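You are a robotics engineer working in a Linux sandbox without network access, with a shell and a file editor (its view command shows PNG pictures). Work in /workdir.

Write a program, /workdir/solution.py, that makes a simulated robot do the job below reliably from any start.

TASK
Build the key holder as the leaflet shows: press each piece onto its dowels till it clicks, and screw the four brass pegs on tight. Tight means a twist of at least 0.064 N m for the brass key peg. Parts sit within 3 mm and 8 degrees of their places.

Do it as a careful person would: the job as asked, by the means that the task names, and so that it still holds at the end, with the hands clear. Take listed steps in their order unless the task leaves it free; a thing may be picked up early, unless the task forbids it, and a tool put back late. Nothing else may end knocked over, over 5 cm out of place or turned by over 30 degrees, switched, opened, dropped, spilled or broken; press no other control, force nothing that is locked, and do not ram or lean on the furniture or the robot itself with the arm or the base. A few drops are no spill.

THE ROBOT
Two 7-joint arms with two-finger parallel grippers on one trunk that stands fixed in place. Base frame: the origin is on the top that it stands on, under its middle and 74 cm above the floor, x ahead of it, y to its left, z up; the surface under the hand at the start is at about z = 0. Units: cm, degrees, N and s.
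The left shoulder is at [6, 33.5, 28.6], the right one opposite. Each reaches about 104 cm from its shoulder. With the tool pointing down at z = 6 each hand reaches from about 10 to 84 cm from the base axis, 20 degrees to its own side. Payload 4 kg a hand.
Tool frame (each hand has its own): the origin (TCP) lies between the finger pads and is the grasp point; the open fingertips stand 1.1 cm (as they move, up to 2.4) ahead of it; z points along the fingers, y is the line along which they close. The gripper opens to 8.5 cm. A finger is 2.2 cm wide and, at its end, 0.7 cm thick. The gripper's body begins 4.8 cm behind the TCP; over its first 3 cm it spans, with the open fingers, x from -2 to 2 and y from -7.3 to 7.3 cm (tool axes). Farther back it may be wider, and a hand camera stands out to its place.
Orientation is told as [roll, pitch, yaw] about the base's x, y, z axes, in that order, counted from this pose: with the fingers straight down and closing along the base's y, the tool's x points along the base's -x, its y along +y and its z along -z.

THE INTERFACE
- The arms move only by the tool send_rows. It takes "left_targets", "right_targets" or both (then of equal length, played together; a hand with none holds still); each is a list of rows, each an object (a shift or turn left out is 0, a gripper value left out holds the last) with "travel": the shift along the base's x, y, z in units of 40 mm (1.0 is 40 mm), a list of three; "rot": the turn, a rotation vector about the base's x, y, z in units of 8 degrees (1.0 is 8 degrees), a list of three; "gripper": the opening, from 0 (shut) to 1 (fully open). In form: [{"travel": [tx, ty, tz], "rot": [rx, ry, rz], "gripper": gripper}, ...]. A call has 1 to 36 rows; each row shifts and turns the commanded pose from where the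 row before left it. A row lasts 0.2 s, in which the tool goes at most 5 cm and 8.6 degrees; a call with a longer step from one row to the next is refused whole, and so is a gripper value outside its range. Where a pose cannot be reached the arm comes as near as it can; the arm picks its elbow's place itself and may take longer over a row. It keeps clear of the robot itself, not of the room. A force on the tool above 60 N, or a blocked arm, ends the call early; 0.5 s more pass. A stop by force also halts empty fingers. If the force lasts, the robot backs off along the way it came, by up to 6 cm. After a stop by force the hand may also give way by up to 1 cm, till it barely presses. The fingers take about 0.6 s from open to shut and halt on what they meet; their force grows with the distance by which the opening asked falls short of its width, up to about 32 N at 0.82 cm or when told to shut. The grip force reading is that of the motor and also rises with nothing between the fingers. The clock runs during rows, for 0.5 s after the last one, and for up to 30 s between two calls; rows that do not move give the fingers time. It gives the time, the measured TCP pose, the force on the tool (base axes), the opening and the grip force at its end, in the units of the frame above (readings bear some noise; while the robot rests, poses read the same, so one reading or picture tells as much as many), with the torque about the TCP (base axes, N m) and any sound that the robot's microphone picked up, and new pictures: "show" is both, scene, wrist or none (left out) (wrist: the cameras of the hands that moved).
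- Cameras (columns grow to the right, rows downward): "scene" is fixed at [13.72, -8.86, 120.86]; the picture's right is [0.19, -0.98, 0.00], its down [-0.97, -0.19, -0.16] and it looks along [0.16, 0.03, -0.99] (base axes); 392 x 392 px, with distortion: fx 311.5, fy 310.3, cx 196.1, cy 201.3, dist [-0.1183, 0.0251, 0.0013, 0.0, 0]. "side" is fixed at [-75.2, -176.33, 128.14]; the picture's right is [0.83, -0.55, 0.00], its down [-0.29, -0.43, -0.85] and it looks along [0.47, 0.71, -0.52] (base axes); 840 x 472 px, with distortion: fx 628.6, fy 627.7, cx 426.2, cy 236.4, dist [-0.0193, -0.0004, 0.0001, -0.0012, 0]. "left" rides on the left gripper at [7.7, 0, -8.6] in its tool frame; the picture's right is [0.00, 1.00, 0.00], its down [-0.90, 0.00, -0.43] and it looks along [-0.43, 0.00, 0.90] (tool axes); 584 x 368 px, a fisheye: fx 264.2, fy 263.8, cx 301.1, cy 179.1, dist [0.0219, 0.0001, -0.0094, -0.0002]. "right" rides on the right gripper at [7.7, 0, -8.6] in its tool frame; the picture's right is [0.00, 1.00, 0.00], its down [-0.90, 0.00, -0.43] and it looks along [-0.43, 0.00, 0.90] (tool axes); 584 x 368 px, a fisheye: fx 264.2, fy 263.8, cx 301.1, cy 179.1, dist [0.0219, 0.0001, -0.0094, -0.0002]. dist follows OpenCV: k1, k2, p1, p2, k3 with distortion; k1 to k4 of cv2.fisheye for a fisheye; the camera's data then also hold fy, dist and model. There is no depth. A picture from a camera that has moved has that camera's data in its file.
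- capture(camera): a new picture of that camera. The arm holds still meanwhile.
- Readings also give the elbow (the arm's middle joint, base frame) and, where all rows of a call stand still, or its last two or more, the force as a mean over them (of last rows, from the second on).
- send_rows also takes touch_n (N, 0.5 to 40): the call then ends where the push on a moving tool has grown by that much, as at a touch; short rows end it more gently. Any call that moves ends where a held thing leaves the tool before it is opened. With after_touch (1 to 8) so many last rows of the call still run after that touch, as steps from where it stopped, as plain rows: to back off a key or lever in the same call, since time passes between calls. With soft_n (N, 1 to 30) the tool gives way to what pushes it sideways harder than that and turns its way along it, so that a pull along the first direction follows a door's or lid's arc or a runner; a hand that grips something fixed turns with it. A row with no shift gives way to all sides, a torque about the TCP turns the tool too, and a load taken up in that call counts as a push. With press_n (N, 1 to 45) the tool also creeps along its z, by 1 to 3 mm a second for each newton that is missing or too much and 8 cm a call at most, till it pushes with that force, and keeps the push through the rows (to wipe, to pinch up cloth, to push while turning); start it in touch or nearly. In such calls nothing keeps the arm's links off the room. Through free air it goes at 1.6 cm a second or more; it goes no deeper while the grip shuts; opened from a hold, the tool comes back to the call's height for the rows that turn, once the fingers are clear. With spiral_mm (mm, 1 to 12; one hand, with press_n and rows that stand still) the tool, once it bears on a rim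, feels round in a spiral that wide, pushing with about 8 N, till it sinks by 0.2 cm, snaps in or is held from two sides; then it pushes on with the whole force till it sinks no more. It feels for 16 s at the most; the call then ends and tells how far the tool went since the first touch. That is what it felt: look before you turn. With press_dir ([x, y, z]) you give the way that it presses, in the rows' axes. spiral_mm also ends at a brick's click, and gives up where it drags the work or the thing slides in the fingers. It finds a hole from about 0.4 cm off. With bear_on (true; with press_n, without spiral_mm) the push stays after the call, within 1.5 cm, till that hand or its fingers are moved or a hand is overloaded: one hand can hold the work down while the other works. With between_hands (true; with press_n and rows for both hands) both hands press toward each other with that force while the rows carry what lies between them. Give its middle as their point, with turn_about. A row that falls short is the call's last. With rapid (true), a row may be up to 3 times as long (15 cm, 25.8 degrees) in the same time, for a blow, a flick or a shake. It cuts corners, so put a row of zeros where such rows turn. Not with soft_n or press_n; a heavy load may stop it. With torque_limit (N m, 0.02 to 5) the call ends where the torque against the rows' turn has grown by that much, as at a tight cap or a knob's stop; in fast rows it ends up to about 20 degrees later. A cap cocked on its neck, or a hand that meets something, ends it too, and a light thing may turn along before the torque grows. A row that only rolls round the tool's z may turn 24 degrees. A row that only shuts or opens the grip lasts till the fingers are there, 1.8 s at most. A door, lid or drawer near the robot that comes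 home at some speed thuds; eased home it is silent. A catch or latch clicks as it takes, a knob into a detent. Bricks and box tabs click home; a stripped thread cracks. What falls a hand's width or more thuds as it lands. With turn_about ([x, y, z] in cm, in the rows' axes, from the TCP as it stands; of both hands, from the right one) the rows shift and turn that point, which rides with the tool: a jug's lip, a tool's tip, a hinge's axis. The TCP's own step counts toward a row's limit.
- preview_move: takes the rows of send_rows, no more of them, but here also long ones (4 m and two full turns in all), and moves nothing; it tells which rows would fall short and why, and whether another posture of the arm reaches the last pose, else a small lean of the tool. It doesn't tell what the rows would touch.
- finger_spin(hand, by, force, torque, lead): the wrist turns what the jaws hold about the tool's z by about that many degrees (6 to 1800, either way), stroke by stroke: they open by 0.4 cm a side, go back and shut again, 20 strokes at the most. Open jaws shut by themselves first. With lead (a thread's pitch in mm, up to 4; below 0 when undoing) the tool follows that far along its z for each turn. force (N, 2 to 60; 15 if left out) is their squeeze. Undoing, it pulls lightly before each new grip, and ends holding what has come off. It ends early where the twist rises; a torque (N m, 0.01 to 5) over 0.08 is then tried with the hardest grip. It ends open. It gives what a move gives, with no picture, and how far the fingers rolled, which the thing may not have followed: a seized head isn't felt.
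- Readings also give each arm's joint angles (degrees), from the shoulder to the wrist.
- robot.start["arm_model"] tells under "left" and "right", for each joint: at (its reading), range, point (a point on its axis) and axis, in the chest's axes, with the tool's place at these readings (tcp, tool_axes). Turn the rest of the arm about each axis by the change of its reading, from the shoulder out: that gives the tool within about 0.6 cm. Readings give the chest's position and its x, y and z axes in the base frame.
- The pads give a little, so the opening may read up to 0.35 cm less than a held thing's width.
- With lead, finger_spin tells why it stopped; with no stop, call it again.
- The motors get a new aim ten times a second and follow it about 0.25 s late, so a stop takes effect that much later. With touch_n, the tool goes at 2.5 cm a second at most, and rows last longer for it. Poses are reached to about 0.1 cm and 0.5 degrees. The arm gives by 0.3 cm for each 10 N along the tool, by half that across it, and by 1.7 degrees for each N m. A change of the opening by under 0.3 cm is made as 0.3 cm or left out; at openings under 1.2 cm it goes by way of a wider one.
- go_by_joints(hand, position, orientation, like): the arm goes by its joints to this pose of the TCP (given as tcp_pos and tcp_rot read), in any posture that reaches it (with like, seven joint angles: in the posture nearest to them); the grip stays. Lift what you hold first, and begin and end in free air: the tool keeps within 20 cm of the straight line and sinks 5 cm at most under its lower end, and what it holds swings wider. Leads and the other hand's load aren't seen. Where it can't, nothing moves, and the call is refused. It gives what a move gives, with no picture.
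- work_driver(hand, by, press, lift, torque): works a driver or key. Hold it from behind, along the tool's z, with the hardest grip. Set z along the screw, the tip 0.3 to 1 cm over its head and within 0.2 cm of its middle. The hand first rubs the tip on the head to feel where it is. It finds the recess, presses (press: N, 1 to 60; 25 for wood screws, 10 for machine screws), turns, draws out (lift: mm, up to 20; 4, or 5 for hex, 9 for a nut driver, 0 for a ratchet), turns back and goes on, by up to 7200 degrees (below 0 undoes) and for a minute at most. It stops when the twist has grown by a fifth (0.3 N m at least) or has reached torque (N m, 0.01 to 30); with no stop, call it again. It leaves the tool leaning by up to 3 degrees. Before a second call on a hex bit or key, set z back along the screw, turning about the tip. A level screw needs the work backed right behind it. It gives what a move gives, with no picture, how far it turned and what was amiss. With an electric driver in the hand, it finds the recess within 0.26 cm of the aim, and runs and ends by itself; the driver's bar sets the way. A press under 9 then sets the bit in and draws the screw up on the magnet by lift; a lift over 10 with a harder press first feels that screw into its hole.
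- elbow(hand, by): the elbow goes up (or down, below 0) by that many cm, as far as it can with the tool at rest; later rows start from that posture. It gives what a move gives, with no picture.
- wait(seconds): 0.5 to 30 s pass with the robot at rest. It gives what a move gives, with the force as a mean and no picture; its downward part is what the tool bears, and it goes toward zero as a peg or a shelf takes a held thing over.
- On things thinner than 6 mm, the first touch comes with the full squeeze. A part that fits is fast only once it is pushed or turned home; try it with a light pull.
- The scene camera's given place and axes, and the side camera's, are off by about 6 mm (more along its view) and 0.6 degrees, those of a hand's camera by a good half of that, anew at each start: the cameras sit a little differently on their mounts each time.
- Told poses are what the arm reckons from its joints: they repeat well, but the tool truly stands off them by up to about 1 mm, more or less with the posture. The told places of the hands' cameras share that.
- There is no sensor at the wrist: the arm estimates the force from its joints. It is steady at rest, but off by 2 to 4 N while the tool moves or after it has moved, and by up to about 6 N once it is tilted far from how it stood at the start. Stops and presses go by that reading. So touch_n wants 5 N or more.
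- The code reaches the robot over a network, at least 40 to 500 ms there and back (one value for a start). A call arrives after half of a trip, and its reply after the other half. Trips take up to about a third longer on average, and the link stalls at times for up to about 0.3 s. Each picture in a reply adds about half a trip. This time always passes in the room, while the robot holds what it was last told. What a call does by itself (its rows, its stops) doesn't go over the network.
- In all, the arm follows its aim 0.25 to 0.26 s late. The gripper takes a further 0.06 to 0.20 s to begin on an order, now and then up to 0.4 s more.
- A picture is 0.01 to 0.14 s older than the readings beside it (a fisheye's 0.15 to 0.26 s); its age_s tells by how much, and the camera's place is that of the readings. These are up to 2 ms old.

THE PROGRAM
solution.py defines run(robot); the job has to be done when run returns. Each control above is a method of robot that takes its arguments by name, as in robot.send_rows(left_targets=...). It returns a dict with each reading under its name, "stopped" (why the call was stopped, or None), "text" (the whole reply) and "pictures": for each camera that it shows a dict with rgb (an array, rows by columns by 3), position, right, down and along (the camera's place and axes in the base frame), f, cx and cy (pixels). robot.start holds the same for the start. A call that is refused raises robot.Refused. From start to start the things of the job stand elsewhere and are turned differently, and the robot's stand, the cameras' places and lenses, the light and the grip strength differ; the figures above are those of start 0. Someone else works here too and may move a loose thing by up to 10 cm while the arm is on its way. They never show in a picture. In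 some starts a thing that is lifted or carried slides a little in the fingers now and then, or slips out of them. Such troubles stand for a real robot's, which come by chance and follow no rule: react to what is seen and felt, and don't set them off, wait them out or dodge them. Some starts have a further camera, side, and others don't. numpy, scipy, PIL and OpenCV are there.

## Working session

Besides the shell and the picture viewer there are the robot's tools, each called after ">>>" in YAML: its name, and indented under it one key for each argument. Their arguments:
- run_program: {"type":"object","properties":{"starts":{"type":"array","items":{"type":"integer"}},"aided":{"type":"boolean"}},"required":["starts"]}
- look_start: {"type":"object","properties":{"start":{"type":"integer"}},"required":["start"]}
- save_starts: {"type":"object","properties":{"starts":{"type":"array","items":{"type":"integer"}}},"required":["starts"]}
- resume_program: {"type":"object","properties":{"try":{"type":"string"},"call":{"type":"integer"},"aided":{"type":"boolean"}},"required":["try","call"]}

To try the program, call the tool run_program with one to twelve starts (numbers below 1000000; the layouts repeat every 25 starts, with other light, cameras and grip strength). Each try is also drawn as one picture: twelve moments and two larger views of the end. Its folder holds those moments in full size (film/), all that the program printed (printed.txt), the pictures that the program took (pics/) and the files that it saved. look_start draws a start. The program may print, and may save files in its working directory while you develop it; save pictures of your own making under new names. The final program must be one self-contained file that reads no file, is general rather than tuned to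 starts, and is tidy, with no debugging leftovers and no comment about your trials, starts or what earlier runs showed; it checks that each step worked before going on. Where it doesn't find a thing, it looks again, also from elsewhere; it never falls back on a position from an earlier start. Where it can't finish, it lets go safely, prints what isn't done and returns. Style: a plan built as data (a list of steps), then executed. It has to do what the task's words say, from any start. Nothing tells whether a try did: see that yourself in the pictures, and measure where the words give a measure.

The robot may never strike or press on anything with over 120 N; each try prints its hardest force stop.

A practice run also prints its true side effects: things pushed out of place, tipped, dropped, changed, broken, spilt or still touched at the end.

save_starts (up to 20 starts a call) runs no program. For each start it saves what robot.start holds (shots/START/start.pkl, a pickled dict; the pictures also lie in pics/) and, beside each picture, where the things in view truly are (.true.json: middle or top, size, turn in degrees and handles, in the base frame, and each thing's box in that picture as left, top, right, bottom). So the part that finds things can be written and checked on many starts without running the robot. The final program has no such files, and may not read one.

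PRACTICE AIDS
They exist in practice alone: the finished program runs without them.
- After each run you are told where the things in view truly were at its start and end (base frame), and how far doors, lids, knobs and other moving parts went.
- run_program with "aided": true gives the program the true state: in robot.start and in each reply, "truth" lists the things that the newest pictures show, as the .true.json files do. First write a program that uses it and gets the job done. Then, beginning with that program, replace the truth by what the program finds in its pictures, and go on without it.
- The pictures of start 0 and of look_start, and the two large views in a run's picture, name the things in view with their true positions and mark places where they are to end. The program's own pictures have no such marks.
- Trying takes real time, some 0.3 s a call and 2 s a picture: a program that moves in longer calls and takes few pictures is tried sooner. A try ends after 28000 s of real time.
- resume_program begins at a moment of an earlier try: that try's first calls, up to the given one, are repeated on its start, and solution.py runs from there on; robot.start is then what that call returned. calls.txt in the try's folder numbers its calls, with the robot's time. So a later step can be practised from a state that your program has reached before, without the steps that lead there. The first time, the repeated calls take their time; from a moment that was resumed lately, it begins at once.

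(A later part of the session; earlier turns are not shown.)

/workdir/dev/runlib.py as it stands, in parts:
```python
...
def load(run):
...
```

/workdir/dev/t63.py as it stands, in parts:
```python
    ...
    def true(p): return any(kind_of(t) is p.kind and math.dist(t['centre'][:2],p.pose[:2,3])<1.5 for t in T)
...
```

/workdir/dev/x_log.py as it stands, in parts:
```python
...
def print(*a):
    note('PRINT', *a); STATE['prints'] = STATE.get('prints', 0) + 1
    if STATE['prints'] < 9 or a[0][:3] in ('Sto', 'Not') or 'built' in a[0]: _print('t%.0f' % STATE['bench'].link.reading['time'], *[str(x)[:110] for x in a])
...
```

```bash
cd /workdir; cat src/f_bench.py src/d_hand.py
```

```text
# ---------------------------------------------------------------------------------------------
# The bench: what stands on it, and the ways of the hands between these things
# ---------------------------------------------------------------------------------------------

MAST = [drum(4.9, 0, 7), box((-8.5, 6.8), (-2.6, 2.6), (7, 11.5)), drum(2.6, 7, 45, -2)]


class Bench:
    def __init__(self, robot):
        self.link = Link(robot)
        self.hands = [Hand(self.link, "left"), Hand(self.link, "right")]
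        self.board = None
        self.table = None           # its lower and upper corner in the board's frame
        self.furniture = {("mast", index): Hull(corners) for index, corners in enumerate(MAST)}
        self.walls = []
        self.parts = []
        self.lost = {}              # for each kind, the part that went missing last
        self.doubted = []           # sightings that a closer look did not bear out
        self.shunned = []           # the hands and poses of moves that went wrong

    def other(self, hand):
        return self.hands[hand is self.hands[0]]

    def look(self, hand=None):
        """A new picture of this hand's camera, or of the scene, without what the robot hides in it."""
        camera = hand.name if hand else "scene"
        view = View(self.link.call("capture", camera=camera)["pictures"][camera], hand.mount if hand else np.eye(4))
        for each in self.hands:
            for corners in each.body()[:2 if each is hand else None]:
                view.free &= ~view.hidden_by(corners, 0.3 if hand else 1.5)
        for corners in gripper_pieces(hand.width) if hand else ():
            view.free &= ~view.hidden_by(apply(hand.pose, corners), 0.07)
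        return view

    def bare_top(self, view, reach=52):
        """The mask of the table top within reach of the camera, without the furniture and the fitted parts."""
        points = view.on_level(view.pixels, 0)
        flat = apply(inverse(self.board), points)[..., :2]
        within = ((flat > self.table[0] + 1) & (flat < self.table[1] - 1)).all(axis=2)
        mask = view.free & within & (np.linalg.norm(points - view.eye, axis=2) < reach)
        for body in [*self.furniture.values(), *(part for part in self.parts if part.step)]:
            mask &= ~view.hidden_by(body.corners, 0.2)
        return mask

    def lose(self, part):
        self.parts.remove(part)
        self.lost[part.kind] = part

    def blank(self, view, kind):
        """Takes the known things that could pass for a part of this kind out of the picture."""
        bodies = [part.corners for part in self.parts if part.kind is kind or kind in FAINT or not (part.step or kind in LONG)]
        bodies += [hull.corners for (name, _), hull in self.furniture.items() if name in ("mast", "leaflet")]
        for corners in bodies + [apply(self.board, corners) for corners in BATTENS if kind in FAINT]:
            view.free &= ~view.hidden_by(corners, 0.25 * (kind in FAINT))

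    def loose(self, kind):
        return [part for part in self.parts if part.kind is kind and not part.step]

    def landmarks(self):
        """The board, the fitted parts and the bare pins, in the board's frame."""
        fitted = [part for part in self.parts if part.step]
        pins = [pin for step in PLAN if not any(part.step is step for part in fitted) for pin in step.pins]
        return [(BOARD, np.eye(4)), *pins, *((part.kind.solid, part.step.seat) for part in fitted)]

    @cached_property
    def pins(self):
        return [Hull(apply(self.board @ pose, pin.corners)) for step in PLAN for pin, pose in step.pins]

    def ground(self):
        """What a fallen part may lie on."""
        return [*self.furniture.values(), *self.pins, *(Hull(part.corners) for part in self.parts)]

    def obstacles(self, hand, but=None, parked=False):
        """What this hand has to keep clear of; parked takes the other arm as out of the way."""
        other = self.other(hand)
        arm = other.body()
        bodies = [hand.body()[0], *([arm[0], limb(8.5, other.shoulder, other.shoulder + 15 * UP)] if parked else arm)]
        bodies += [part.corners for part in self.parts if part not in (but, hand.holding)]
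        return [*self.furniture.values(), *self.walls, *map(Hull, bodies)]

    def strain(self, hand, pose):
        """How awkward a pose is for the arm, or infinite if it is out of reach."""
        posture = hand.posture(pose)
        bearing, _, _, twist, *lean = hand.polar(pose)
        if posture is None or abs(twist - 180) > 168 or abs(bearing) > 115:
            return math.inf
        elbow, rolls = posture
        wrist = apply(pose, (0, 0, -hand.WRIST))
        span = math.dist(wrist, hand.shoulder)
        strain = ((rolls / (65, 80, 105)) ** 4).sum() + ((twist - 180) / 125) ** 4
        strain += np.linalg.norm(lean) / 15 + max(0, 28 - span, 1.5 * (span - 68))
        strain += max(0, -hand.side * bearing - 60) / 8 + max(0, 32 - math.dist(wrist, self.other(hand).shoulder)) / 3
        if self.table is not None:
            places = apply(inverse(self.board), [elbow, wrist, *apply(pose, [(6, 0, -10), (0, 0, -6)])])[:, :2]
            beyond = np.maximum(self.table[0] - places, places - self.table[1]).max(axis=1)
            strain += max(0, (beyond + (9, 5, 4, 6)).max()) / 2
        return strain

    def route(self, hand, goal, width):
        """A free way to the goal: up, round the shoulder by way of as few stops as need be, and down."""
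        points, hulls = hand.shape(width), self.obstacles(hand)
        at_start, at_goal = (gaps(apply(pose, points), hulls) for pose in (hand.pose, goal))
        needed = np.minimum(1.0, np.minimum(at_start, np.maximum(at_goal, 0.2)) - 0.1)
        awkward = hand.posture(hand.pose, 10) is None

        def free(place):
            pose = hand.over(hand.from_polar(*place))
            in_reach = hand.posture(pose, 10) is not None or awkward and distance(pose, hand.pose) < 12
            return in_reach and (gaps(apply(pose, points), hulls) >= needed).all()

        ends = np.array([hand.present_polar(), hand.polar(goal)])
        if (at_goal >= needed).all():
            for places in islice(hand.ways(ends, free), 3):
                poses = [hand.pose, *(hand.over(hand.from_polar(*place)) for place in places), goal]
                way = [pose for a, b in zip(poses, poses[1:]) for pose in line(a, b, 4.5, 8.4)]
                if hand.can_follow(way):
                    return way
        return None

    def make_way(self, hand, points):
        """Takes an arm away from these points, if it is near them."""
        def nearness(pose):
            return (np.maximum(0, 30 - cdist(hand.spine(pose), points).min(axis=1)) ** 2).mean()

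        now = nearness(hand.pose)
        if now > 5:
            poses = [hand.from_polar(hand.side * bearing, radius, 15, twist)
                     for bearing, radius, twist in grid(range(-45, 76, 15), (30, 45, 60), (180, 260))]
            poses = [pose for pose in self.easiest(hand, poses) if nearness(pose) < now - 4]
            for pose in sorted(poses, key=lambda pose: nearness(pose) + 2 * self.strain(hand, pose) + distance(pose, hand.pose) / 15)[:4]:
                with suppress(NoWay):
                    return self.travel(hand, pose)

    def go(self, hand, goal, opening=None):
        """Takes a hand to the goal, after the other one has made way."""
        if not self.other(hand).holding:
            places = np.linspace(hand.present_polar(), hand.polar(goal), 8)
            self.make_way(self.other(hand), np.concatenate([hand.spine(hand.from_polar(*place)) for place in places]))
        self.travel(hand, goal, opening)

    def travel(self, hand, goal, opening=None):
        way = self.route(hand, goal, opening or hand.width)
        if way is None:
            raise NoWay(f"the {hand.name} hand finds no free way")
        stopped = hand.follow(way, opening, rest=2)["stopped"]
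        if stopped or np.linalg.norm(difference(goal, hand.pose)[:3]) > 1:
            raise Setback(f"the {hand.name} hand did not get there: {stopped or 'it fell short'}")

    def easiest(self, hand, poses, room=1.5):
        """Those of the poses that the open hand can take, the easiest first."""
        hulls, points = self.obstacles(hand, parked=True), hand_shape(hand.OPEN)
        rated = sorted((self.strain(hand, pose), index) for index, pose in enumerate(poses))
        return (poses[index] for strain, index in rated
                if strain < math.inf and clearance(apply(poses[index], points), hulls) >= room)

    def look_from(self, hand, poses):
        """A picture from the easiest of these poses that the hand can get to."""
        for pose in islice(self.easiest(hand, poses), 4):
            try:
                self.go(hand, pose, hand.OPEN)
                return self.look(hand)
            except Setback as setback:
                print(f"Looking from elsewhere: {setback}.")
        return None

    def above(self, hand, point, z, twists):
        bearing, radius = hand.polar(shift(*point) @ DOWN)[:2]
        return [hand.from_polar(bearing, np.clip(radius, 17 + 0.85 * z, 62), z, twist) for twist in twists]


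def get_bearings(bench):
    """Finds the board, the table and the leaflet, and corrects the places of the hands' cameras."""
    views = []
    for bearing in (None, 0, 25):
        for hand in bench.hands if bearing is not None else ():
            start = hand.present_polar()
            near = (start[0], 35, 19, start[3], 0, 0)
            places = np.r_[hand.arc(start, near), hand.arc(near, (hand.side * bearing, *near[1:]))]
            hand.follow([hand.from_polar(*place) for place in places], hand.OPEN, rest=2)
        views += [bench.look(), *map(bench.look, bench.hands)]
        bench.board, clarity = find_board(views)
        if clarity > 0.6:
            break
    if clarity < 0.45:
        raise Impasse("the board is not to be seen")
    note_surroundings(bench, views)
    for hand in bench.hands:
        views += calibrate(bench, hand)
    bench.board = nudged(bench.board, difference(bench.hands[0].board, bench.board) / 2)
    note_surroundings(bench, views)
    bench.furniture.update({("board", index): Hull(apply(bench.board, corners)) for index, corners in enumerate([BOARD.corners, *BATTENS])})


def note_surroundings(bench, views):
    """Takes note of the table top and the leaflet. There may be walls beside and behind the table."""
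    (left, front), (right, back) = bench.table = find_table(views, bench.board)
    depth = (front - 80, back + 40)
    sides = [((left - 40, left - 4), depth), ((right + 4, right + 40), depth), ((left, right), (back + 4, back + 40))]
    bench.walls = [Hull(apply(bench.board, box(xs, ys, (0, 100)))) for xs, ys in sides]
    pose, clarity = find_leaflet(views, bench.board)
    if clarity > 0.25:
        width, length = LEAFLET_SIZE
        top = apply(turn(x=LEAFLET_LEAN), (0, length + 1, 0))
        section = [(-1, 0), (top[1] - 1, top[2]), (top[1] + 1, top[2]), (LEAFLET_DEPTH, 0)]
        bench.furniture["leaflet", 0] = Hull(apply(pose, [(x, y, z) for x in (-width / 2 - 1, width / 2 + 1) for y, z in section]))


def fit_board(bench, view, z):
    """The board's pose in a picture whose camera may be off by this height."""
    rough = find_board([view], shift(z=z) @ bench.board)[0]
    outline = refine(view, [(BOARD, np.eye(4))], rough, (0.5, 0.5, 0.3, 0.3, 0.3, 1), windows=(5, 4, 3, 2, 1.5))
    return refine(view, bench.landmarks(), outline.pose, (0.3, 0.3, 0.3, 1, 1, 1))


def calibrate(bench, hand):
    """Finds how the hand's camera truly sits, and the board's exact pose, from three sides."""
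    sights = []
    for twists, z in (((90, 70, 110), 15), ((180, 160, 200), 15), ((270, 290, 250), 15), ((135, 120), 20), ((225, 240), 20)):
        view = bench.look_from(hand, bench.above(hand, apply(bench.board, (0, 6, 0)), z, twists))
        if view:
            fit = max((fit_board(bench, view, z) for z in np.linspace(-1.8, 1.8, 5)), key=lambda fit: fit.support)
            if fit.support > 0.6:
                sights.append((view, fit))
        if len(sights) == 3:
            break
    else:
        raise Impasse(f"the {hand.name} camera does not make out the board")

    def unpack(values):
        return nudged(np.eye(4), values[:6]), nudged(bench.board, np.r_[values[6:8], 0, 0, 0, values[8]])

    def misses(values):
        mount, board = unpack(values)
        return np.concatenate([values[:6] / 0.5, *(
            np.linalg.solve(np.linalg.cholesky(fit.spread + 0.03 ** 2 * np.eye(6)),
                            difference(view.told @ mount @ inverse(view.pose) @ fit.pose, board)) for view, fit in sights)])

    hand.mount, hand.board = unpack(least_squares(misses, np.zeros(9)).x)
    bench.board = hand.board
    for view, _ in sights:
        view.pose = view.told @ hand.mount
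    return [view for view, _ in sights]


def sweep(bench, around=None):
    """Pictures of the table top, one after the other, till all of it has been seen."""
    cells = apply(bench.board, raised(grid(*(np.arange(low + 4, high - 3, 4.0) for low, high in zip(*bench.table))), 1.0))
    hulls = [*bench.furniture.values(), *(Hull(hand.body()[0]) for hand in bench.hands)]
    cells = cells[[clearance(cell[None], hulls) > 0.5 for cell in cells]]
    worth = np.ones(len(cells)) if around is None else 1 / (0.05 + (np.linalg.norm(cells - around, axis=1) / 25) ** 2)
    stations = []
    for hand in bench.hands:
        poses = [hand.from_polar(hand.side * bearing, radius, min(24, radius - 14), twist)
                 for bearing, radius, twist in grid(range(-90, 91, 15), (30, 38, 48, 58), (90, 180, 270))]
        for pose in bench.easiest(hand, poses, 2.0):
            x, y, z = (apply(inverse(pose), cells) - CAMERA).T
            if bench.strain(hand, pose) < 2:
                stations.append((hand, pose, (x > -0.55 * z) & (x < 0.17 * z) & (np.abs(y) < 0.85 * z)))
    last = None
    while stations:
        gains = [worth[shown].sum() * (1.5 if hand is last else 1) for hand, _, shown in stations]
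        last, pose, shown = stations.pop(int(np.argmax(gains)))
        if np.count_nonzero(worth[shown]) < 4:
            return
        view = bench.look_from(last, [pose])
        if view:
            worth[view.shows(view.project(cells), bench.bare_top(view, 47))] = 0
            yield view


def survey(bench):
    """Finds the parts, and takes note of whatever else stands on the table."""
    views = [(view, bench.bare_top(view)) for view in sweep(bench)]
    kinds = list(dict.fromkeys(step.kind for step in PLAN if step.kind not in FAINT))
    bench.parts = choose([part for view, mask in views for kind in kinds for part in detect(view, kind, mask)])
    for view, _ in views:
        bench.blank(view, MORTAR)
    bench.parts = choose([part for view, mask in views for kind in FAINT for part in detect(view, kind, mask)], bench.parts)
    for view, mask in views:
        for part in bench.parts:
            mask &= ~view.hidden_by(part.corners, 0.7)
        for patch in patches(mask & (np.linalg.norm(view.tints[..., 1:], axis=2) > 0.5)):
            (x, y), sides, _ = cv2.minAreaRect(view.on_level(patch, 4)[:, :2].astype(np.float32))
            if min(sides) > 4.5:
                bench.furniture["clutter", (round(x / 8), round(y / 8))] = Hull(drum(5.5, 0, 10, x, y))


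def finds(bench, kind):
    """Lists of what may be a missing part: first where it was lost, then all over the table, at last any way up."""
    lost, views = bench.lost.get(kind), []
    point = lost.pose[:3, 3] * (1, 1, 0) if lost else None
    hands = sorted(bench.hands, key=lambda hand: distance(hand.pose, lost.pose)) if lost else ()
    close = (bench.look_from(hand, bench.above(hand, point, 16, range(60, 301, 30))) for hand in hands)
    for view in filter(None, chain(close, sweep(bench, point))):
        bench.blank(view, kind)
        mask = bench.bare_top(view)
        views.append((view, mask))
        found = detect(view, kind, mask)
        if lost and lost.fallen and len(views) < 5 and view.shows(view.project(point)):
            found.append(fit_fallen(view, kind, lost.pose, 9, mask, bench.ground()))
        yield found
    cells = apply(bench.board, raised(grid(*(np.arange(low + 8, high, 15.0) for low, high in zip(*bench.table))), 1.5))
    for cell in sorted(cells, key=lambda cell: math.dist(cell, bench.board[:3, 3] if point is None else point)):
        view, mask = min(views, key=lambda entry: math.dist(entry[0].eye, cell) + 100 * (not entry[0].shows(entry[0].project(cell))))
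        if math.dist(view.eye, cell) < 50:
            yield [fit_fallen(view, kind, shift(*cell) @ turn(z=heading(lost.pose[:3, 0]) if lost else 0), 9, mask, bench.ground())]


def search(bench, kind):
    """Looks for a missing part till one is found."""
    known = len(bench.parts)
    for _ in range(2):
        for found in finds(bench, kind):
            for part in found:
                part.score *= 0.8 ** sum(kind is other.kind and distance(part.pose, other.pose) < 2 for other in bench.doubted)
                part.fallen |= kind in bench.lost and bench.lost[kind].fallen
            bench.parts = choose([part for part in found if part.score > SURE], bench.parts)
            if len(bench.parts) > known:
                return
        bench.doubted.clear()
    raise Impasse(f"the {kind.name} is not to be seen")


# ---------------------------------------------------------------------------------------------
# The arms
# ---------------------------------------------------------------------------------------------

CRUISE = 6.3                        # a height that clears the parts and the finished board


class Setback(Exception):
    """Something did not go as meant; the step can be tried anew."""


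class Impasse(Exception):
    """The job cannot be finished."""


class NoWay(Setback):
    """There is no free way to a pose; the hand has not moved."""


def line(start, goal, step=3.0, swing=8.0):
    """The poses on the straight way from start to goal."""
    change = difference(goal, start)
    count = max(1, math.ceil(np.linalg.norm(change[:3]) / step), math.ceil(np.linalg.norm(change[3:]) / swing))
    return [nudged(start, change * (k + 1) / count) for k in range(count)]


def rows_through(start, poses):
    steps = [difference(pose, before) for before, pose in zip([start, *poses], poses)]
    return [{"travel": (step[:3] / 4).tolist(), "rot": (step[3:] / 8).tolist()} for step in steps]


class Link:
    """The robot and its latest readings."""

    def __init__(self, robot):
        self.robot = robot
        self.reading = robot.start
        self.clicks = 0

    def call(self, control, **arguments):
        try:
            reply = getattr(self.robot, control)(**arguments)
        except self.robot.Refused as refusal:
            raise Setback(f"{control} was refused: {refusal}") from refusal
        if "left_tcp_pos" in reply:
            self.reading = reply
        self.clicks += any(sound in str(reply.get("heard")) for sound in ("snap", "click"))
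        return reply


class Hand:
    """One arm. It moves in polar coordinates round its shoulder, in which no joint winds up."""
    UPPER_ARM, FOREARM, WRIST = 42.1, 31.4, 31.0
    SWIVELS = circle(1, corners=72)[:37]
    OPEN = 8.5

    def __init__(self, link, name):
        self.link, self.name = link, name
        self.side = 1 if name == "left" else -1
        x, y, _ = link.reading["arm_model"][name]["point"][0]
        self.shoulder = np.array(link.reading["chest position"]) + (x, y, 0)
        self.mount = np.eye(4)      # the correction of the camera's told pose
        self.board = None           # the board's pose as this arm reckons it
        self.holding = None
        self.held = None            # the held part's pose in the tool frame

    def read(self, what):
        return self.link.reading[f"{self.name}_{what}"]

    @property
    def pose(self):
        pose = shift(*self.read("tcp_pos"))
        pose[:3, :3] = Rotation.from_euler("xyz", self.read("tcp_rot"), degrees=True).as_matrix()
        return pose @ DOWN

    @property
    def width(self):
        return self.read("width")

    def polar(self, pose):
        """Bearing, radius, height, the tool's twist from the bearing, and its lean."""
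        offset = pose[:3, 3] - self.shoulder
        bearing = heading(offset)
        local = turn(z=-bearing) @ pose
        lean = unit(np.array([local[1, 2], -local[0, 2], 0])) * angle_between(-UP, local[:3, 2])
        twist = self.side * heading(-(turn(*-lean) @ local)[:3, 0]) % 360
        return np.array([bearing, math.hypot(*offset[:2]), pose[2, 3], twist, lean[0], lean[1]])

    def from_polar(self, bearing, radius, z, twist, lean_x=0.0, lean_y=0.0):
        return (shift(*self.shoulder[:2], z) @ turn(z=bearing) @ shift(radius)
                @ turn(lean_x, lean_y) @ turn(z=self.side * twist) @ DOWN)

    def present_polar(self):
        place = self.polar(self.pose)
        expected = 180 - self.read("joint angles")[6]
        place[3] = expected + wrap(place[3] - expected)
        return place

    def arc(self, start, goal):
        """The places on the way between two places in polar coordinates."""
        probes = [self.from_polar(*place) for place in np.linspace(start, goal, 7)]
        steps = np.array([difference(b, a) for a, b in zip(probes, probes[1:])])
        longest = max(np.linalg.norm(steps[:, :3], axis=1).max() / 4.0, np.linalg.norm(steps[:, 3:], axis=1).max() / 8.0)
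        return np.linspace(start, goal, math.ceil(6 * longest) + 1)

    def ways(self, ends, free):
        """Ways between two places in polar coordinates on which all places are free, the shortest first."""
        stops = np.r_[ends, ends + (0, 0, 8, 0, 0, 0),
                      grid(self.side * np.arange(-80, 81, 20), (33, 45, 57), (9, 21), np.unique([*ends[:, 3], 180]), [0], [0])]
        bearing, radius, z, twist, *lean = np.moveaxis(stops[:, None] - stops, 2, 0)
        travel = np.linalg.norm([np.radians(bearing) * (stops[:, None, 1] + stops[:, 1]) / 2, radius, z], axis=0)
        lengths = 12 + travel + np.linalg.norm([bearing + self.side * twist, *lean], axis=0) / 3

        @lru_cache(maxsize=None)
        def passable(a, b):
            return all(map(free, self.arc(stops[a], stops[b])[::-1 if b == 1 else 1]))

        for _ in range(300):
            onward, legs = dijkstra(lengths.T, indices=1, return_predecessors=True)[1], []
            if onward[0] < 0:
                return
            while not legs or legs[-1][1] != 1:
                last = legs[-1][1] if legs else 0
                legs.append((last, onward[last]))
            blocked = next((leg for leg in legs if not passable(*leg)), None)
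            if blocked is None:
                yield np.concatenate([self.arc(stops[a], stops[b]) for a, b in legs])
            lengths[blocked or legs[-1]] = math.inf
            if blocked and not free(stops[blocked[1]]):
                lengths[:, blocked[1]] = math.inf

    def posture(self, pose, leeway=0):
        """About where the elbow will be and how far the arm will be rolled, or None if the pose is out of reach.

        The arm is taken to keep its joints' angles small. Poses at which the shoulder or the wrist
        would come near to flipping count as out of reach; leeway lets them come nearer.
        """
        reach = apply(pose, (0, 0, -self.WRIST)) - self.shoulder
        span = np.linalg.norm(reach)
        if not 25.3 < span < 72.4:
            return None
        ahead = (span ** 2 + self.UPPER_ARM ** 2 - self.FOREARM ** 2) / (2 * span)
        rise = 90 - angle_between(reach, UP)
        elbows = apply(turn(z=heading(reach)) @ turn(y=-rise), np.c_[np.full(len(self.SWIVELS), ahead),
                                                                    math.sqrt(self.UPPER_ARM ** 2 - ahead ** 2) * self.SWIVELS])
        limbs = unit(np.array(np.broadcast_arrays(UP, elbows, reach - elbows, pose[:3, 2])))
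        hinges = np.array(np.broadcast_arrays((0, 1, 0), *unit(np.cross(limbs[:-1], limbs[1:])), -pose[:3, 1]))
        bends, rolls = (np.degrees(np.arccos(np.clip((axes[:-1] * axes[1:]).sum(axis=2), -1, 1))) for axes in (limbs, hinges))
        best = ((bends ** 2).sum(axis=0) + (rolls ** 2).sum(axis=0)).argmin()
        if bends[0].min() < 10 - leeway / 2 or (rolls[1:, best] > (100 + leeway, 100 + leeway, 168 + leeway / 2)).any():
            return None
        if not min(22, 5 + angle_between(pose[:3, 2], -UP)) - leeway / 2 < bends[2, best] < 110:
            return None
        return self.shoulder + elbows[best], rolls[1:, best]

    def spine(self, pose):
        """Points along the arm when the tool is in this pose."""
        wrist, posture = apply(pose, (0, 0, -self.WRIST)), self.posture(pose, 10)
        joints = [self.shoulder, posture[0] if posture else wrist, wrist, pose[:3, 3]]
        return np.concatenate([np.linspace(a, b, 5)[1:] for a, b in zip(joints, joints[1:])])

    def can_follow(self, poses):
        poses = poses[(len(poses) - 1) % 3::3][:36]
        reply = self.link.call("preview_move", **{f"{self.name}_targets": rows_through(self.pose, poses)})
        return "every row is in reach" in reply["text"]

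    def play(self, rows, **options):
        """Plays rows until they end or are stopped, and gives the last reply."""
        for first in range(0, len(rows), 36):
            reply = self.link.call("send_rows", **{f"{self.name}_targets": rows[first:first + 36]}, **options)
            if self.holding:
                self.holding.pose = self.pose @ self.held
                if self.width < 0.5 or "left the tool" in (reply["stopped"] or ""):
                    self.link.call("wait", seconds=1.5)
                    raise Setback(f"the {self.holding.kind.name} slipped out of the fingers")
            if reply["stopped"]:
                break
        return reply

    def follow(self, poses, opening=None, rest=0, **options):
        rows = rows_through(self.pose, poses) + [{}] * rest
        if opening is not None:
            rows[0] = {**rows[0], "gripper": min(1.0, opening / self.OPEN)}
        return self.play(rows, **options)

    def move(self, goal, step=3.0, swing=8.0, **options):
        return self.follow(line(self.pose, goal, step, swing), **options)

    def settle(self, goal, gap=0.04, angle=0.25):
        """Goes to a pose close by and takes out what the joints' friction leaves."""
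        for _ in range(4):
            miss = difference(goal, self.pose)
            if np.linalg.norm(miss[:3]) < gap and np.linalg.norm(miss[3:]) < angle:
                break
            self.move(goal, 1.0, 4.0, rest=1)

    def grip(self, opening):
        self.play([{"gripper": min(1.0, opening / self.OPEN)}, {}])

    def release(self, margin):
        self.holding = None
        self.grip(self.width + margin)

    def shape(self, width):
        """Points on the hand and on what it holds, in the tool frame."""
        load = [apply(self.held, self.holding.kind.solid.edges[:, :3])] if self.holding else []
        return np.concatenate([hand_shape(width), *load])

    def over(self, pose):
        """The pose straight above this one in which the hand and its load are at cruising height, at any opening.

        A load that is held far from its middle sags.
        """
        sag = 0.04 * max(0, self.held[0, 3] ** 2 - 20) if self.holding else 0
        return shift(z=max(0, CRUISE + sag - apply(pose, self.shape(1))[:, 2].min())) @ pose

    def rise(self):
        goal = self.over(self.pose)
        if goal[2, 3] > self.pose[2, 3] + 0.3:
            self.move(goal, 2.0, rest=1)

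    def body(self):
        """The corners of the arm's foot, upper arm and forearm, and of the pieces of its wrist and gripper."""
        pose, elbow = self.pose, np.array(self.read("elbow"))
        return [drum(4.9, 0, self.shoulder[2], *self.shoulder[:2]), limb(6.5, self.shoulder, elbow),
                limb(6.0, elbow, apply(pose, (0, 0, -self.WRIST))),
                *(apply(pose, piece) for piece in WRIST_PIECES + gripper_pieces(self.width))]
```

```bash
cd /workdir; cat src/b_kit.py src/bb_gripper.py; cat dev/t84.py; cat dev/resume.sh; tail -30 runs/025_start22/notes.txt | cut -c1-220
```

```text
# ---------------------------------------------------------------------------------------------
# The kit, as the leaflet shows it. Board frame: x to the right, y toward the roof.
# ---------------------------------------------------------------------------------------------

@dataclass(eq=False)
class Kind:
    name: str
    solid: Solid
    tint: tuple                     # its mean colour, as in View.tints
    period: float                   # it looks the same after a turn of so many degrees
    holes: list
    holds: list                     # where it is gripped: x, y, and the turn of the fingers' line from y
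    lying: np.ndarray = None        # its pose on the table when it lies on its side
    bare: tuple = None              # the colour of its sides and underside, where that differs

    @property
    def height(self):
        return self.solid.size[2]

    @property
    def round(self):
        return self.holds is ALL_ROUND

    @cached_property
    def surface(self):
        return filled(self.solid.corners, 0.6)

    @property
    def rests(self):
        """The poses in which it is laid out on the table, each with its period."""
        standing = (shift(z=self.height / 2), self.period)
        return [standing] if self.lying is None else [standing, (self.lying, self.period or 360)]


def pair(x, y):
    return [(-x, -y), (x, y)]


def bar(name, length, height, tint, hole, offsets):
    holds = [(x, 0, 0) for x in sorted({0, *offsets, *(-x for x in offsets)})]
    return Kind(name, slab(rectangle(length, 1.4), height), tint, 180, pair(hole, 0), holds, shift(z=0.7) @ turn(x=90))


ALL_ROUND = [(0, 0, angle) for angle in range(0, 180, 15)]
PANES = [rectangle(1.35, 1.35, *middle) for middle in rectangle(1.72, 1.72)]
MESH_PITCH = 0.55
OVEN = [rectangle(2.65, 1.75, 0, -0.65), rectangle(5.7, 0.5, 0, 1.5)]

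WINDOW = Kind("window", slab(rectangle(4.2, 4.2), 1.6, PANES), (-0.3, -0.2, 0.23), 90, pair(1.1, 0), [(0, 0, 0), (0, 0, 90)],
              bare=(-0.5, -0.5, 0.4))
DOOR = Kind("door", slab(rectangle(4.2, 8.4), 1.6), (-0.7, -0.4, -0.26), 180, pair(0, 2.6), [(0, 0, 90)])
SIEVE = Kind("sieve", slab(circle(1.9, corners=36), 1.6), (0.1, 0.09, 0.07), 90, [(0, 0)], ALL_ROUND, bare=(-0.1, 0.18, 0.22))
PESTLE = Kind("pestle", slab(mirrored((0.5, -2.9), (0.8, -2.5), (0.8, -1.2), (0.5, -0.5), (0.5, 0.5), (0.8, 1.2), (0.8, 2.5), (0.5, 2.9)), 1.8),
              (-0.85, 0.19, 0.09), 180, pair(0, 1.8), [(0, 0, 90)])
POT = Kind("pot", slab(mirrored((1.1, -1.3), (1.8, -0.6), (1.9, 0.2), (1.4, 1.3)), 2.0),
           (-1.1, 0.07, 0.03), 360, pair(0.8, 0), [(0, 0, 0)])
MORTAR = Kind("mortar", slab(mirrored((1.7, -2.2), (1.7, -1.5), (1.0, -0.7), (1.83, 0.6), (1.9, 2.2)), 2.2),
              (-0.35, 0.03, 0.0), 360, pair(0, 1.5), [(0, 1.2, 90)])
STOVE = Kind("stove", slab(rectangle(6.0, 3.8), 2.2, OVEN), (-0.75, 0.76, 0.1), 360, pair(1.8, 0), [(0, 0, 90)])
JAR = Kind("water jar", slab(mirrored((0.85, -1.9), (1.5, -0.8), (1.5, 0.4), (0.7, 1.2), (0.9, 1.9)), 2.0),
           (-0.4, 0.58, 0.3), 360, pair(0, 0.7), [(0, -0.2, 90)])
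CHEESE = Kind("cheese", slab(circle(1.3), 1.8), (-0.15, 0.16, 0.74), 0, [(0, 0)], ALL_ROUND)
ROOF = bar("roof", 26.6, 4.0, (-0.95, 0.09, 0.06), 10, [4.3])
LEDGE = bar("ledge", 24.0, 3.2, (-0.68, 0.4, 0.27), 9, [3.15, 4.1])
SHELF = bar("shelf", 8.8, 2.6, (-0.7, 0.4, 0.28), 2.8, [2.2])
BARS = (ROOF, LEDGE, SHELF)
LONG = (ROOF, LEDGE)
PEG = Kind("brass peg", Solid(circle(1), [(0.88, -1.7), (0.88, -0.63), (0.55, -0.5), (0.55, 0.31), (1, 0.6), (1, 1.45), (0.78, 1.7)]),
           (-0.5, 0.25, 0.61), 0, [(0, 0)], ALL_ROUND, shift(z=0.95) @ turn(y=-88))


@dataclass(eq=False)
class Step:
    page: int
    kind: Kind
    place: tuple                    # x, y and turn on the board

    @property
    def seat(self):
        x, y, angle = self.place
        return shift(x, y, BOARD_TOP + self.kind.height / 2) @ turn(z=angle)

    @property
    def pins(self):
        pin = STUD if self.kind is PEG else DOWEL
        return [(pin, self.seat @ shift(x, y, -self.kind.height / 2)) for x, y in self.kind.holes]


PLAN = [
    Step(2, WINDOW, (8.4, 13.6, 0)),
    Step(2, DOOR, (8.4, 5.0, 0)),
    Step(2, PEG, (-9, -4.2, 0)),
    Step(2, PEG, (-3, -4.2, 0)),
    Step(2, PEG, (3, -4.2, 0)),
    Step(2, PEG, (9, -4.2, 0)),
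    Step(3, SIEVE, (1.4, 13.8, 0)),
    Step(3, PESTLE, (0.2, 8.2, 0)),
    Step(3, POT, (-7.8, 6.0, 0)),
    Step(3, MORTAR, (0.2, 3.0, 0)),
    Step(3, STOVE, (-7.8, 2.7, 0)),
    Step(4, ROOF, (0, 16.8, 13.5)),
    Step(4, LEDGE, (0, 0, 0)),
    Step(4, SHELF, (-7.2, 9.2, 0)),
    Step(4, JAR, (-4.8, 11.9, 0)),
    Step(4, CHEESE, (-9.8, 11.3, 0)),
]


# ---------------------------------------------------------------------------------------------
# The gripper's shape, in the tool frame
# ---------------------------------------------------------------------------------------------

CAMERA = np.array([7.7, 0.0, -8.6])


def fingertip(width):
    """How far the fingertips stand ahead of the TCP at this opening."""
    return math.sqrt(5.72 ** 2 - (width / 2 - 0.5) ** 2) - 3.27


def box(xs, ys, zs):
    return np.array([(x, y, z) for x in xs for y in ys for z in zs], float)


def gripper_pieces(width):
    """The corners of the palm and of each finger's pad and links."""
    half, tip = width / 2, fingertip(width)
    finger = [(1.1, [(half, tip), (half + 0.75, tip), (half + 0.8, tip - 3.8), (half, tip - 3.8)]),
              (0.8, [(half + 0.7, tip - 1.3), (half + 1.25, tip - 1.4), (half + 1.5, tip - 3.8), (half + 0.7, tip - 3.8)]),
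              (1.4, [(half + 0.2, tip - 3.7), (half + 1.5, tip - 3.7), (half + 3.2, tip - 4.7), (half + 3.2, tip - 5.6),
                     (6.8, -8.8), (3.0, -8.8), (half + 0.2, tip - 4.9)]),
              (1.95, [(half + 0.1, tip - 4.1), (half + 1.2, tip - 4.0), (half + 1.4, tip - 4.8), (2.0, -8.0), (0.7, -7.6)])]
    pieces = [np.array([(x, side * y, z) for x in (-thick, thick) for y, z in outline])
              for side in (-1, 1) for thick, outline in finger]
    return [*pieces, np.r_[box((-3.1, 3.1), (-3.6, 3.6), (-10, -6.6)), box((-2, 2), (-2, 2), [-4.8])]]


def drum(radius, low, high, x=0.0, y=0.0):
    return np.array([(*corner, z) for corner in circle(radius, x, y, 12) for z in (low, high)])


def limb(radius, start, end):
    """The corners of a rounded rod."""
    ball = radius * unit(np.r_[np.eye(3), -np.eye(3), box((-1, 1), (-1, 1), (-1, 1))])
    return np.r_[start + ball, end + ball]


def filled(corners, spacing):
    """Points on the surface of the convex body with these corners."""
    points = []
    for a, b, c in corners[ConvexHull(corners).simplices]:
        count = math.ceil(max(np.linalg.norm([b - a, c - a, c - b], axis=1)) / spacing)
        shares = np.array([(i, j) for i in range(count + 1) for j in range(count + 1 - i)]) / count
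        points.append(a + shares @ np.array([b - a, c - a]))
    points = np.concatenate([corners, *points])
    first = np.unique(np.round(points / (0.7 * spacing)), axis=0, return_index=True)[1]
    return np.r_[corners, points[first]]


WRIST_PIECES = [drum(3.9, -26, -10), drum(5.0, -35, -26), box((-5.6, 3), (-2, 2), (-12, -8.3)),
                box((3, 9.7), (-2, 2), (-12, -8.2)), box((3, 7.4), (-4.7, 4.7), (-16.7, -13.8))]
WRIST_SHAPE = np.concatenate([filled(piece, 1.5) for piece in WRIST_PIECES])


def hand_shape(width):
    """Points on the fingers, the camera and the wrist."""
    return rounded_hand_shape(math.ceil(width * 5) / 5)


@lru_cache(maxsize=None)
def rounded_hand_shape(width):
    pieces = gripper_pieces(width)
    return np.concatenate([WRIST_SHAPE, *(filled(piece, 0.4 if piece[:, 2].min() > -3 else 1.0) for piece in pieces)])


class Hull:
    """A convex obstacle."""

    def __init__(self, corners):
        self.corners = corners
        self.planes = np.unique(np.round(ConvexHull(corners).equations, 4), axis=0)
        self.low, self.high = corners.min(axis=0), corners.max(axis=0)

    def gaps(self, points):
        return (points @ self.planes[:, :3].T + self.planes[:, 3]).max(axis=1)


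def gaps(points, hulls, enough=2.0):
    """The gap between the points and each of the obstacles, as far as it is below enough."""
    found, low, high = np.full(len(hulls), enough), points.min(axis=0) - enough, points.max(axis=0) + enough
    for index, hull in enumerate(hulls):
        if (low < hull.high).all() and (high > hull.low).all():
            near = points[((points > hull.low - enough) & (points < hull.high + enough)).all(axis=1)]
            found[index] = hull.gaps(near).min(initial=enough)
    return found


def clearance(points, hulls, enough=2.0):
    return gaps(points, hulls, enough).min(initial=enough)
from runlib import *
b,L,view=load2('025_start22'); view(19)
b.parts[-1].step=PLAN[0]
p=b.loose(DOOR)[0]; print(p.pose[:3,3],heading(p.pose[:3,1]))
h=b.hands[0]; foot=[Hull(h.body()[0])]
for m in islice(Planner(b,p,PLAN[1]).moves(),40):
    P=p.pose@m.grip
    pts=apply(P,hand_shape(m.opening)); k=foot[0].gaps(pts).argmin()
    print(m.aim,'c%.1f'%m.cost,m.hand.polar(P).round(0),'off',m.grip[:3,3].round(1),'open %.1f'%m.opening,'gap %.1f'%clearance(pts,foot,9),hand_shape(m.opening)[k].round(1),'over %.1f'%clearance(apply(h.over(P),hand_shape(m.opening)),foot,9))
C=pickle.load(open('../runs/025_start22/calls.pkl','rb'))
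for c in C[79:82]: print(len(c[2]['left_targets']),c[3]['text'])
#!/bin/bash
# resume.sh RUN CALL holding steps
cd /workdir; echo "RESUME = ('$1', $2, ${3:-0}, ${4:-16})" > /tmp/r.py; dev/build.sh src/[a-y]*.py dev/x_log.py /tmp/r.py dev/x_resume.py
1498 c790 p110 PREVIEW left hand would fall short: row 9 (row 9: the arm would meet the robot's body; short by 1.8 cm and 11.0 degrees; no clear posture reaches the last pose from here)
1498 c791 p110 PREVIEW left hand would fall short: row 9 (row 9: the arm would meet the robot's body; short by 1.8 cm and 11.0 degrees; no clear posture reaches the last pose from here)
1498 c792 p110 PREVIEW left hand would fall short: row 7 (row 7: the arm would meet the robot's body; short by 1.8 cm and 7.0 degrees; no clear posture reaches the last pose from here)
1498 c793 p110 PREVIEW left hand would fall short: row 9 (row 9: the arm would meet the robot's body; short by 1.8 cm and 11.0 degrees; no clear posture reaches the last pose from here)
1498 c794 p110 PREVIEW left hand would fall short: row 9 (row 9: the arm would meet the robot's body; short by 1.8 cm and 11.0 degrees; no clear posture reaches the last pose from here)
1498 c795 p110 PREVIEW left hand would fall short: row 7 (row 7: the arm would meet the robot's body; short by 1.8 cm and 7.0 degrees; no clear posture reaches the last pose from here)
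1498 c796 p110 PREVIEW left hand would fall short: row 9 (row 9: the arm would meet the robot's body; short by 1.8 cm and 11.0 degrees; no clear posture reaches the last pose from here)
1498 c797 p110 PREVIEW left hand would fall short: row 9 (row 9: the arm would meet the robot's body; short by 1.8 cm and 11.0 degrees; no clear posture reaches the last pose from here)
1498 c797 p110 PRINT Trying again, as no hand can get at the door.
1498 c797 p110 search door
1511 c800 p111   found 0.62 [ 7.02 41.61  0.86] 2
1518 c803 p111 PREVIEW left hand would fall short: row 7 (row 7: the arm would meet the robot's body; short by 1.9 cm and 8.0 degrees; no clear posture reaches the last pose from here)
1518 c804 p111 PREVIEW left hand would fall short: row 9 (row 9: the arm would meet the robot's body; short by 1.9 cm and 11.0 degrees; no clear posture reaches the last pose from here)
1518 c805 p111 PREVIEW left hand would fall short: row 9 (row 9: the arm would meet the robot's body; short by 1.9 cm and 11.0 degrees; no clear posture reaches the last pose from here)
1518 c806 p111 PREVIEW left hand would fall short: row 7 (row 7: the arm would meet the robot's body; short by 1.9 cm and 8.0 degrees; no clear posture reaches the last pose from here)
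1518 c807 p111 PREVIEW left hand would fall short: row 9 (row 9: the arm would meet the robot's body; short by 1.9 cm and 11.0 degrees; no clear posture reaches the last pose from here)
1518 c808 p111 PREVIEW left hand would fall short: row 9 (row 9: the arm would meet the robot's body; short by 1.9 cm and 11.0 degrees; no clear posture reaches the last pose from here)
1518 c809 p111 PREVIEW left hand would fall short: row 7 (row 7: the arm would meet the robot's body; short by 1.9 cm and 8.0 degrees; no clear posture reaches the last pose from here)
1518 c810 p111 PREVIEW left hand would fall short: row 9 (row 9: the arm would meet the robot's body; short by 1.9 cm and 11.0 degrees; no clear posture reaches the last pose from here)
1518 c811 p111 PREVIEW left hand would fall short: row 9 (row 9: the arm would meet the robot's body; short by 1.9 cm and 11.0 degrees; no clear posture reaches the last pose from here)
1518 c812 p111 PREVIEW left hand would fall short: row 7 (row 7: the arm would meet the robot's body; short by 1.9 cm and 8.0 degrees; no clear posture reaches the last pose from here)
1518 c813 p111 PREVIEW left hand would fall short: row 9 (row 9: the arm would meet the robot's body; short by 1.9 cm and 11.0 degrees; no clear posture reaches the last pose from here)
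1518 c814 p111 PREVIEW left hand would fall short: row 9 (row 9: the arm would meet the robot's body; short by 1.9 cm and 11.0 degrees; no clear posture reaches the last pose from here)
1518 c815 p111 PREVIEW left hand would fall short: row 7 (row 7: the arm would meet the robot's body; short by 1.9 cm and 8.0 degrees; no clear posture reaches the last pose from here)
1518 c816 p111 PREVIEW left hand would fall short: row 9 (row 9: the arm would meet the robot's body; short by 1.9 cm and 11.0 degrees; no clear posture reaches the last pose from here)
1518 c817 p111 PREVIEW left hand would fall short: row 9 (row 9: the arm would meet the robot's body; short by 1.9 cm and 11.0 degrees; no clear posture reaches the last pose from here)
1518 c817 p111 PRINT Trying again, as no hand can get at the door.
1518 c817 p111 PRINT Stopping, as the door could not be fitted.
1530 c819 p111 PRINT Not done: door, brass peg, brass peg, brass peg, brass peg, sieve, pestle, pot, mortar, stove, roof, ledge, shelf, water jar, cheese.
1530 c820 p112 CHECK ['door [-13.67  54.03  -1.2 ] -9', 'brass peg [ 12.64 -42.62  -1.9 ] 0', 'brass peg [ 12.67 -36.62  -1.9 ] 0', 'brass peg [ 12.7  -30.62  -1.9 ] 0', 'brass peg [ 12.74 -24.62  -1.9 ] 0', 'sieve [  2.
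```

```bash
cd /workdir; ls runs/025_start22 | head -20; ls runs/025_start22/pics | head -30; cd dev; OMP_NUM_THREADS=1 OPENBLAS_NUM_THREADS=1 python t84.py | cut -c1-200 | head -20; cat runlib.py; ls ../shots/22 ../shots/22/pics
```

```text
bench.pkl
calls.pkl
calls.txt
film
film.png
log.pkl
notes.txt
pics
printed.txt
solution.py
000_left.json
000_left.png
000_right.json
000_right.png
000_scene.json
000_scene.png
000_side.json
000_side.png
001_scene.json
001_scene.png
002_left.json
002_left.png
003_right.json
003_right.png
007_left.json
007_left.png
010_left.json
010_left.png
014_left.json
014_left.png
022_right.json
022_right.png
026_right.json
026_right.png
029_right.json
029_right.png
036_right.json
036_right.png
040_right.json
040_right.png
[ 6.594 41.485  0.8  ] -8.786823329819896
set down c17.1 [ 60.   9.   2. 291.  48.  19.] off [-0.   4.   1.7] open 5.3 gap 0.0 [ 0.8 -4.   0.6] over 0.0
set down c18.1 [ 60.   9.   2. 291.  48.  19.] off [-0.   4.   1.7] open 5.3 gap 0.0 [ 0.8 -4.   0.6] over 0.0
set down c18.1 [ 60.   9.   2. 291.  48.  19.] off [-0.   4.   1.7] open 5.3 gap 0.0 [ 0.8 -4.   0.6] over 0.0
set down c18.3 [ 60.   9.   2. 291.  48.  19.] off [-0.   4.   1.7] open 5.3 gap 0.0 [ 0.8 -4.   0.6] over 0.0
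set down c19.1 [ 60.   9.   2. 291.  48.  19.] off [-0.   4.   1.7] open 5.3 gap 0.0 [ 0.8 -4.   0.6] over 0.0
set down c23.1 [109.  10.   3.  62. -37.  20.] off [-0.  -3.8  1.8] open 6.4 gap 0.0 [1.1 4.  1.7] over 0.0
set down c23.2 [109.  10.   3.  62. -37.  20.] off [-0.  -3.8  1.8] open 6.4 gap 0.0 [1.1 4.  1.7] over 0.0
set down c23.8 [109.  10.   3.  62. -37.  20.] off [-0.  -3.8  1.8] open 6.4 gap 0.0 [1.1 4.  1.7] over 0.0
set down c24.3 [109.  10.   3.  62. -37.  20.] off [-0.  -3.8  1.8] open 6.4 gap 0.0 [1.1 4.  1.7] over 0.0
set down c24.4 [111.  10.   2.  61. -45.  25.] off [-0.  -4.   1.7] open 6.4 gap 0.0 [1.1 4.  1.7] over 0.0
set down c25.4 [111.  10.   2.  61. -45.  25.] off [-0.  -4.   1.7] open 6.4 gap 0.0 [1.1 4.  1.7] over 0.0
set down c25.5 [111.  10.   2.  61. -45.  25.] off [-0.  -4.   1.7] open 6.4 gap 0.0 [1.1 4.  1.7] over 0.0
set down c25.6 [111.  10.   2.  61. -45.  25.] off [-0.  -4.   1.7] open 6.4 gap 0.0 [1.1 4.  1.7] over 0.0
set down c26.5 [111.  10.   2.  61. -45.  25.] off [-0.  -4.   1.7] open 6.4 gap 0.0 [1.1 4.  1.7] over 0.0
set down c17.4 [ 60.   9.   2. 291.  48.  19.] off [-0.   4.   1.7] open 5.3 gap 0.0 [ 0.8 -4.   0.6] over 0.0
set down c19.8 [ 60.   9.   2. 291.  48.  19.] off [-0.   4.   1.7] open 5.3 gap 0.0 [ 0.8 -4.   0.6] over 0.0
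set down c18.5 [ 60.   9.   2. 291.  48.  19.] off [-0.   4.   1.7] open 5.3 gap 0.0 [ 0.8 -4.   0.6] over 0.0
set down c25.6 [109.  10.   3.  62. -37.  20.] off [-0.  -3.8  1.8] open 6.4 gap 0.0 [1.1 4.  1.7] over 0.0
set down c24.7 [111.  10.   2.  61. -45.  25.] off [-0.  -4.   1.7] open 6.4 gap 0.0 [1.1 4.  1.7] over 0.0
from lib import *
KINDS=list({s.kind.name:s.kind for s in PLAN}.values())
def kind_of(t):
    n=t['name']
    return [k for k in KINDS if k.name.split()[-1]==n.split()[-1]][0]
def true_pose(t):
    k=kind_of(t); x,y,z=t['centre']; P=shift(x,y,0)@turn(z=t['yaw'])
    if k is PEG and z<1.3: return P@shift(z=0.95)@turn(y=-88)
    if k in (LEDGE,SHELF,ROOF) and z<0.9: return P@shift(z=0.7)@turn(x=90)
    return P@shift(z=k.height/2+(1.2 if z>k.height/2+0.6 else 0))@turn(z=13.5 if k is ROOF else 0)
class Replay:
    class Refused(Exception): pass
    def __init__(s,n): s.start=pickle.load(open(f'../shots/{n%25}/start.pkl','rb'))
    def capture(s,camera): return {'pictures':{camera:s.pic}}
def load(run):
    L=pickle.load(open(f'../runs/{run}/log.pkl','rb')); r=Replay(int(run.split('start')[1])); b=Bench(r)
    if os.path.exists(f'../runs/{run}/bench.pkl'):
        d=pickle.load(open(f'../runs/{run}/bench.pkl','rb')); b.board=d['board']; b.table=d['table']; b.furniture={(('mast',k) if isinstance(k,int) else ('leaflet',0) if k=='leaflet' else k):Hull(c) for k,c in d['furniture'].items()}
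        if b.furniture.pop('board',None): b.furniture.update({("board", index): Hull(apply(b.board, corners)) for index, corners in enumerate([BOARD.corners, *BATTENS])})
        for h,m in zip(b.hands,d['mounts']): h.mount=m; h.board=b.board
        b.walls=[Hull(c) for c in d.get('walls',[])]
    def view(i):
        l=L[i]; r.pic=l[1]; b.link.reading=l[2]; h={x.name:x for x in b.hands}.get(l[2]['camera']); v=b.look(h); v.hand=h; v.tag=l[0]; v.truth=l[2].get('truth'); return v
    return b,L,view
def all_truth(L,sel=None):
    th={}
    for l in L:
        for t in l[2].get('truth') or []: th[(t['name'],tuple(t['centre']))]=t
    return list(th.values())
def table_mask(b,v):
    for n,h in b.furniture.items(): 
        if n!='board': v.cover(h.corners)
    xy=apply(inverse(b.board),v.on_level(v.pixels,0))[...,:2]
    m=(v.free>0)&((xy>b.table[0]+1)&(xy<b.table[1]-1)).all(axis=2)&(np.linalg.norm(v.on_level(v.pixels,0)-v.eye,axis=2)<52)
    m=m.astype(np.uint8); v.cover(b.furniture['board'].corners,0,m); return m
KIND={k.name:k for k in KINDS}
def load2(run):
    b,L,view0=load(run)
    def view(i):
        st=L[i][2]['state']
        if st:
            b.parts=[Part(KIND[n],P,1.0,PLAN[k] if k is not None else None) for n,P,k in st['parts']]
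            for h,(m,hi,held) in zip(b.hands,st['hands']): h.holding=b.parts[hi] if hi is not None else None; h.held=held
        return view0(i)
    return b,L,view
../shots/22:
pics
start.pkl

../shots/22/pics:
000_left.json
000_left.png
000_left.true.json
000_right.json
000_right.png
000_right.true.json
000_scene.json
000_scene.png
000_scene.true.json
000_side.json
000_side.png
000_side.true.json
```

View /workdir/shots/22/pics/000_scene.png

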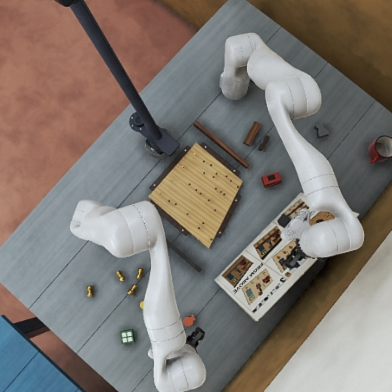

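```bash
cd /workdir; ls runs/025_start22/pics | tail -4; python - <<'E'
import json
for t in json.load(open('shots/22/pics/000_scene.true.json')): print(t if isinstance(t,str) else {k:t[k] for k in t if k in('name','centre','yaw','size')})
E
```

```text
853_right.json
853_right.png
873_scene.json
873_scene.png
time_s
things
```

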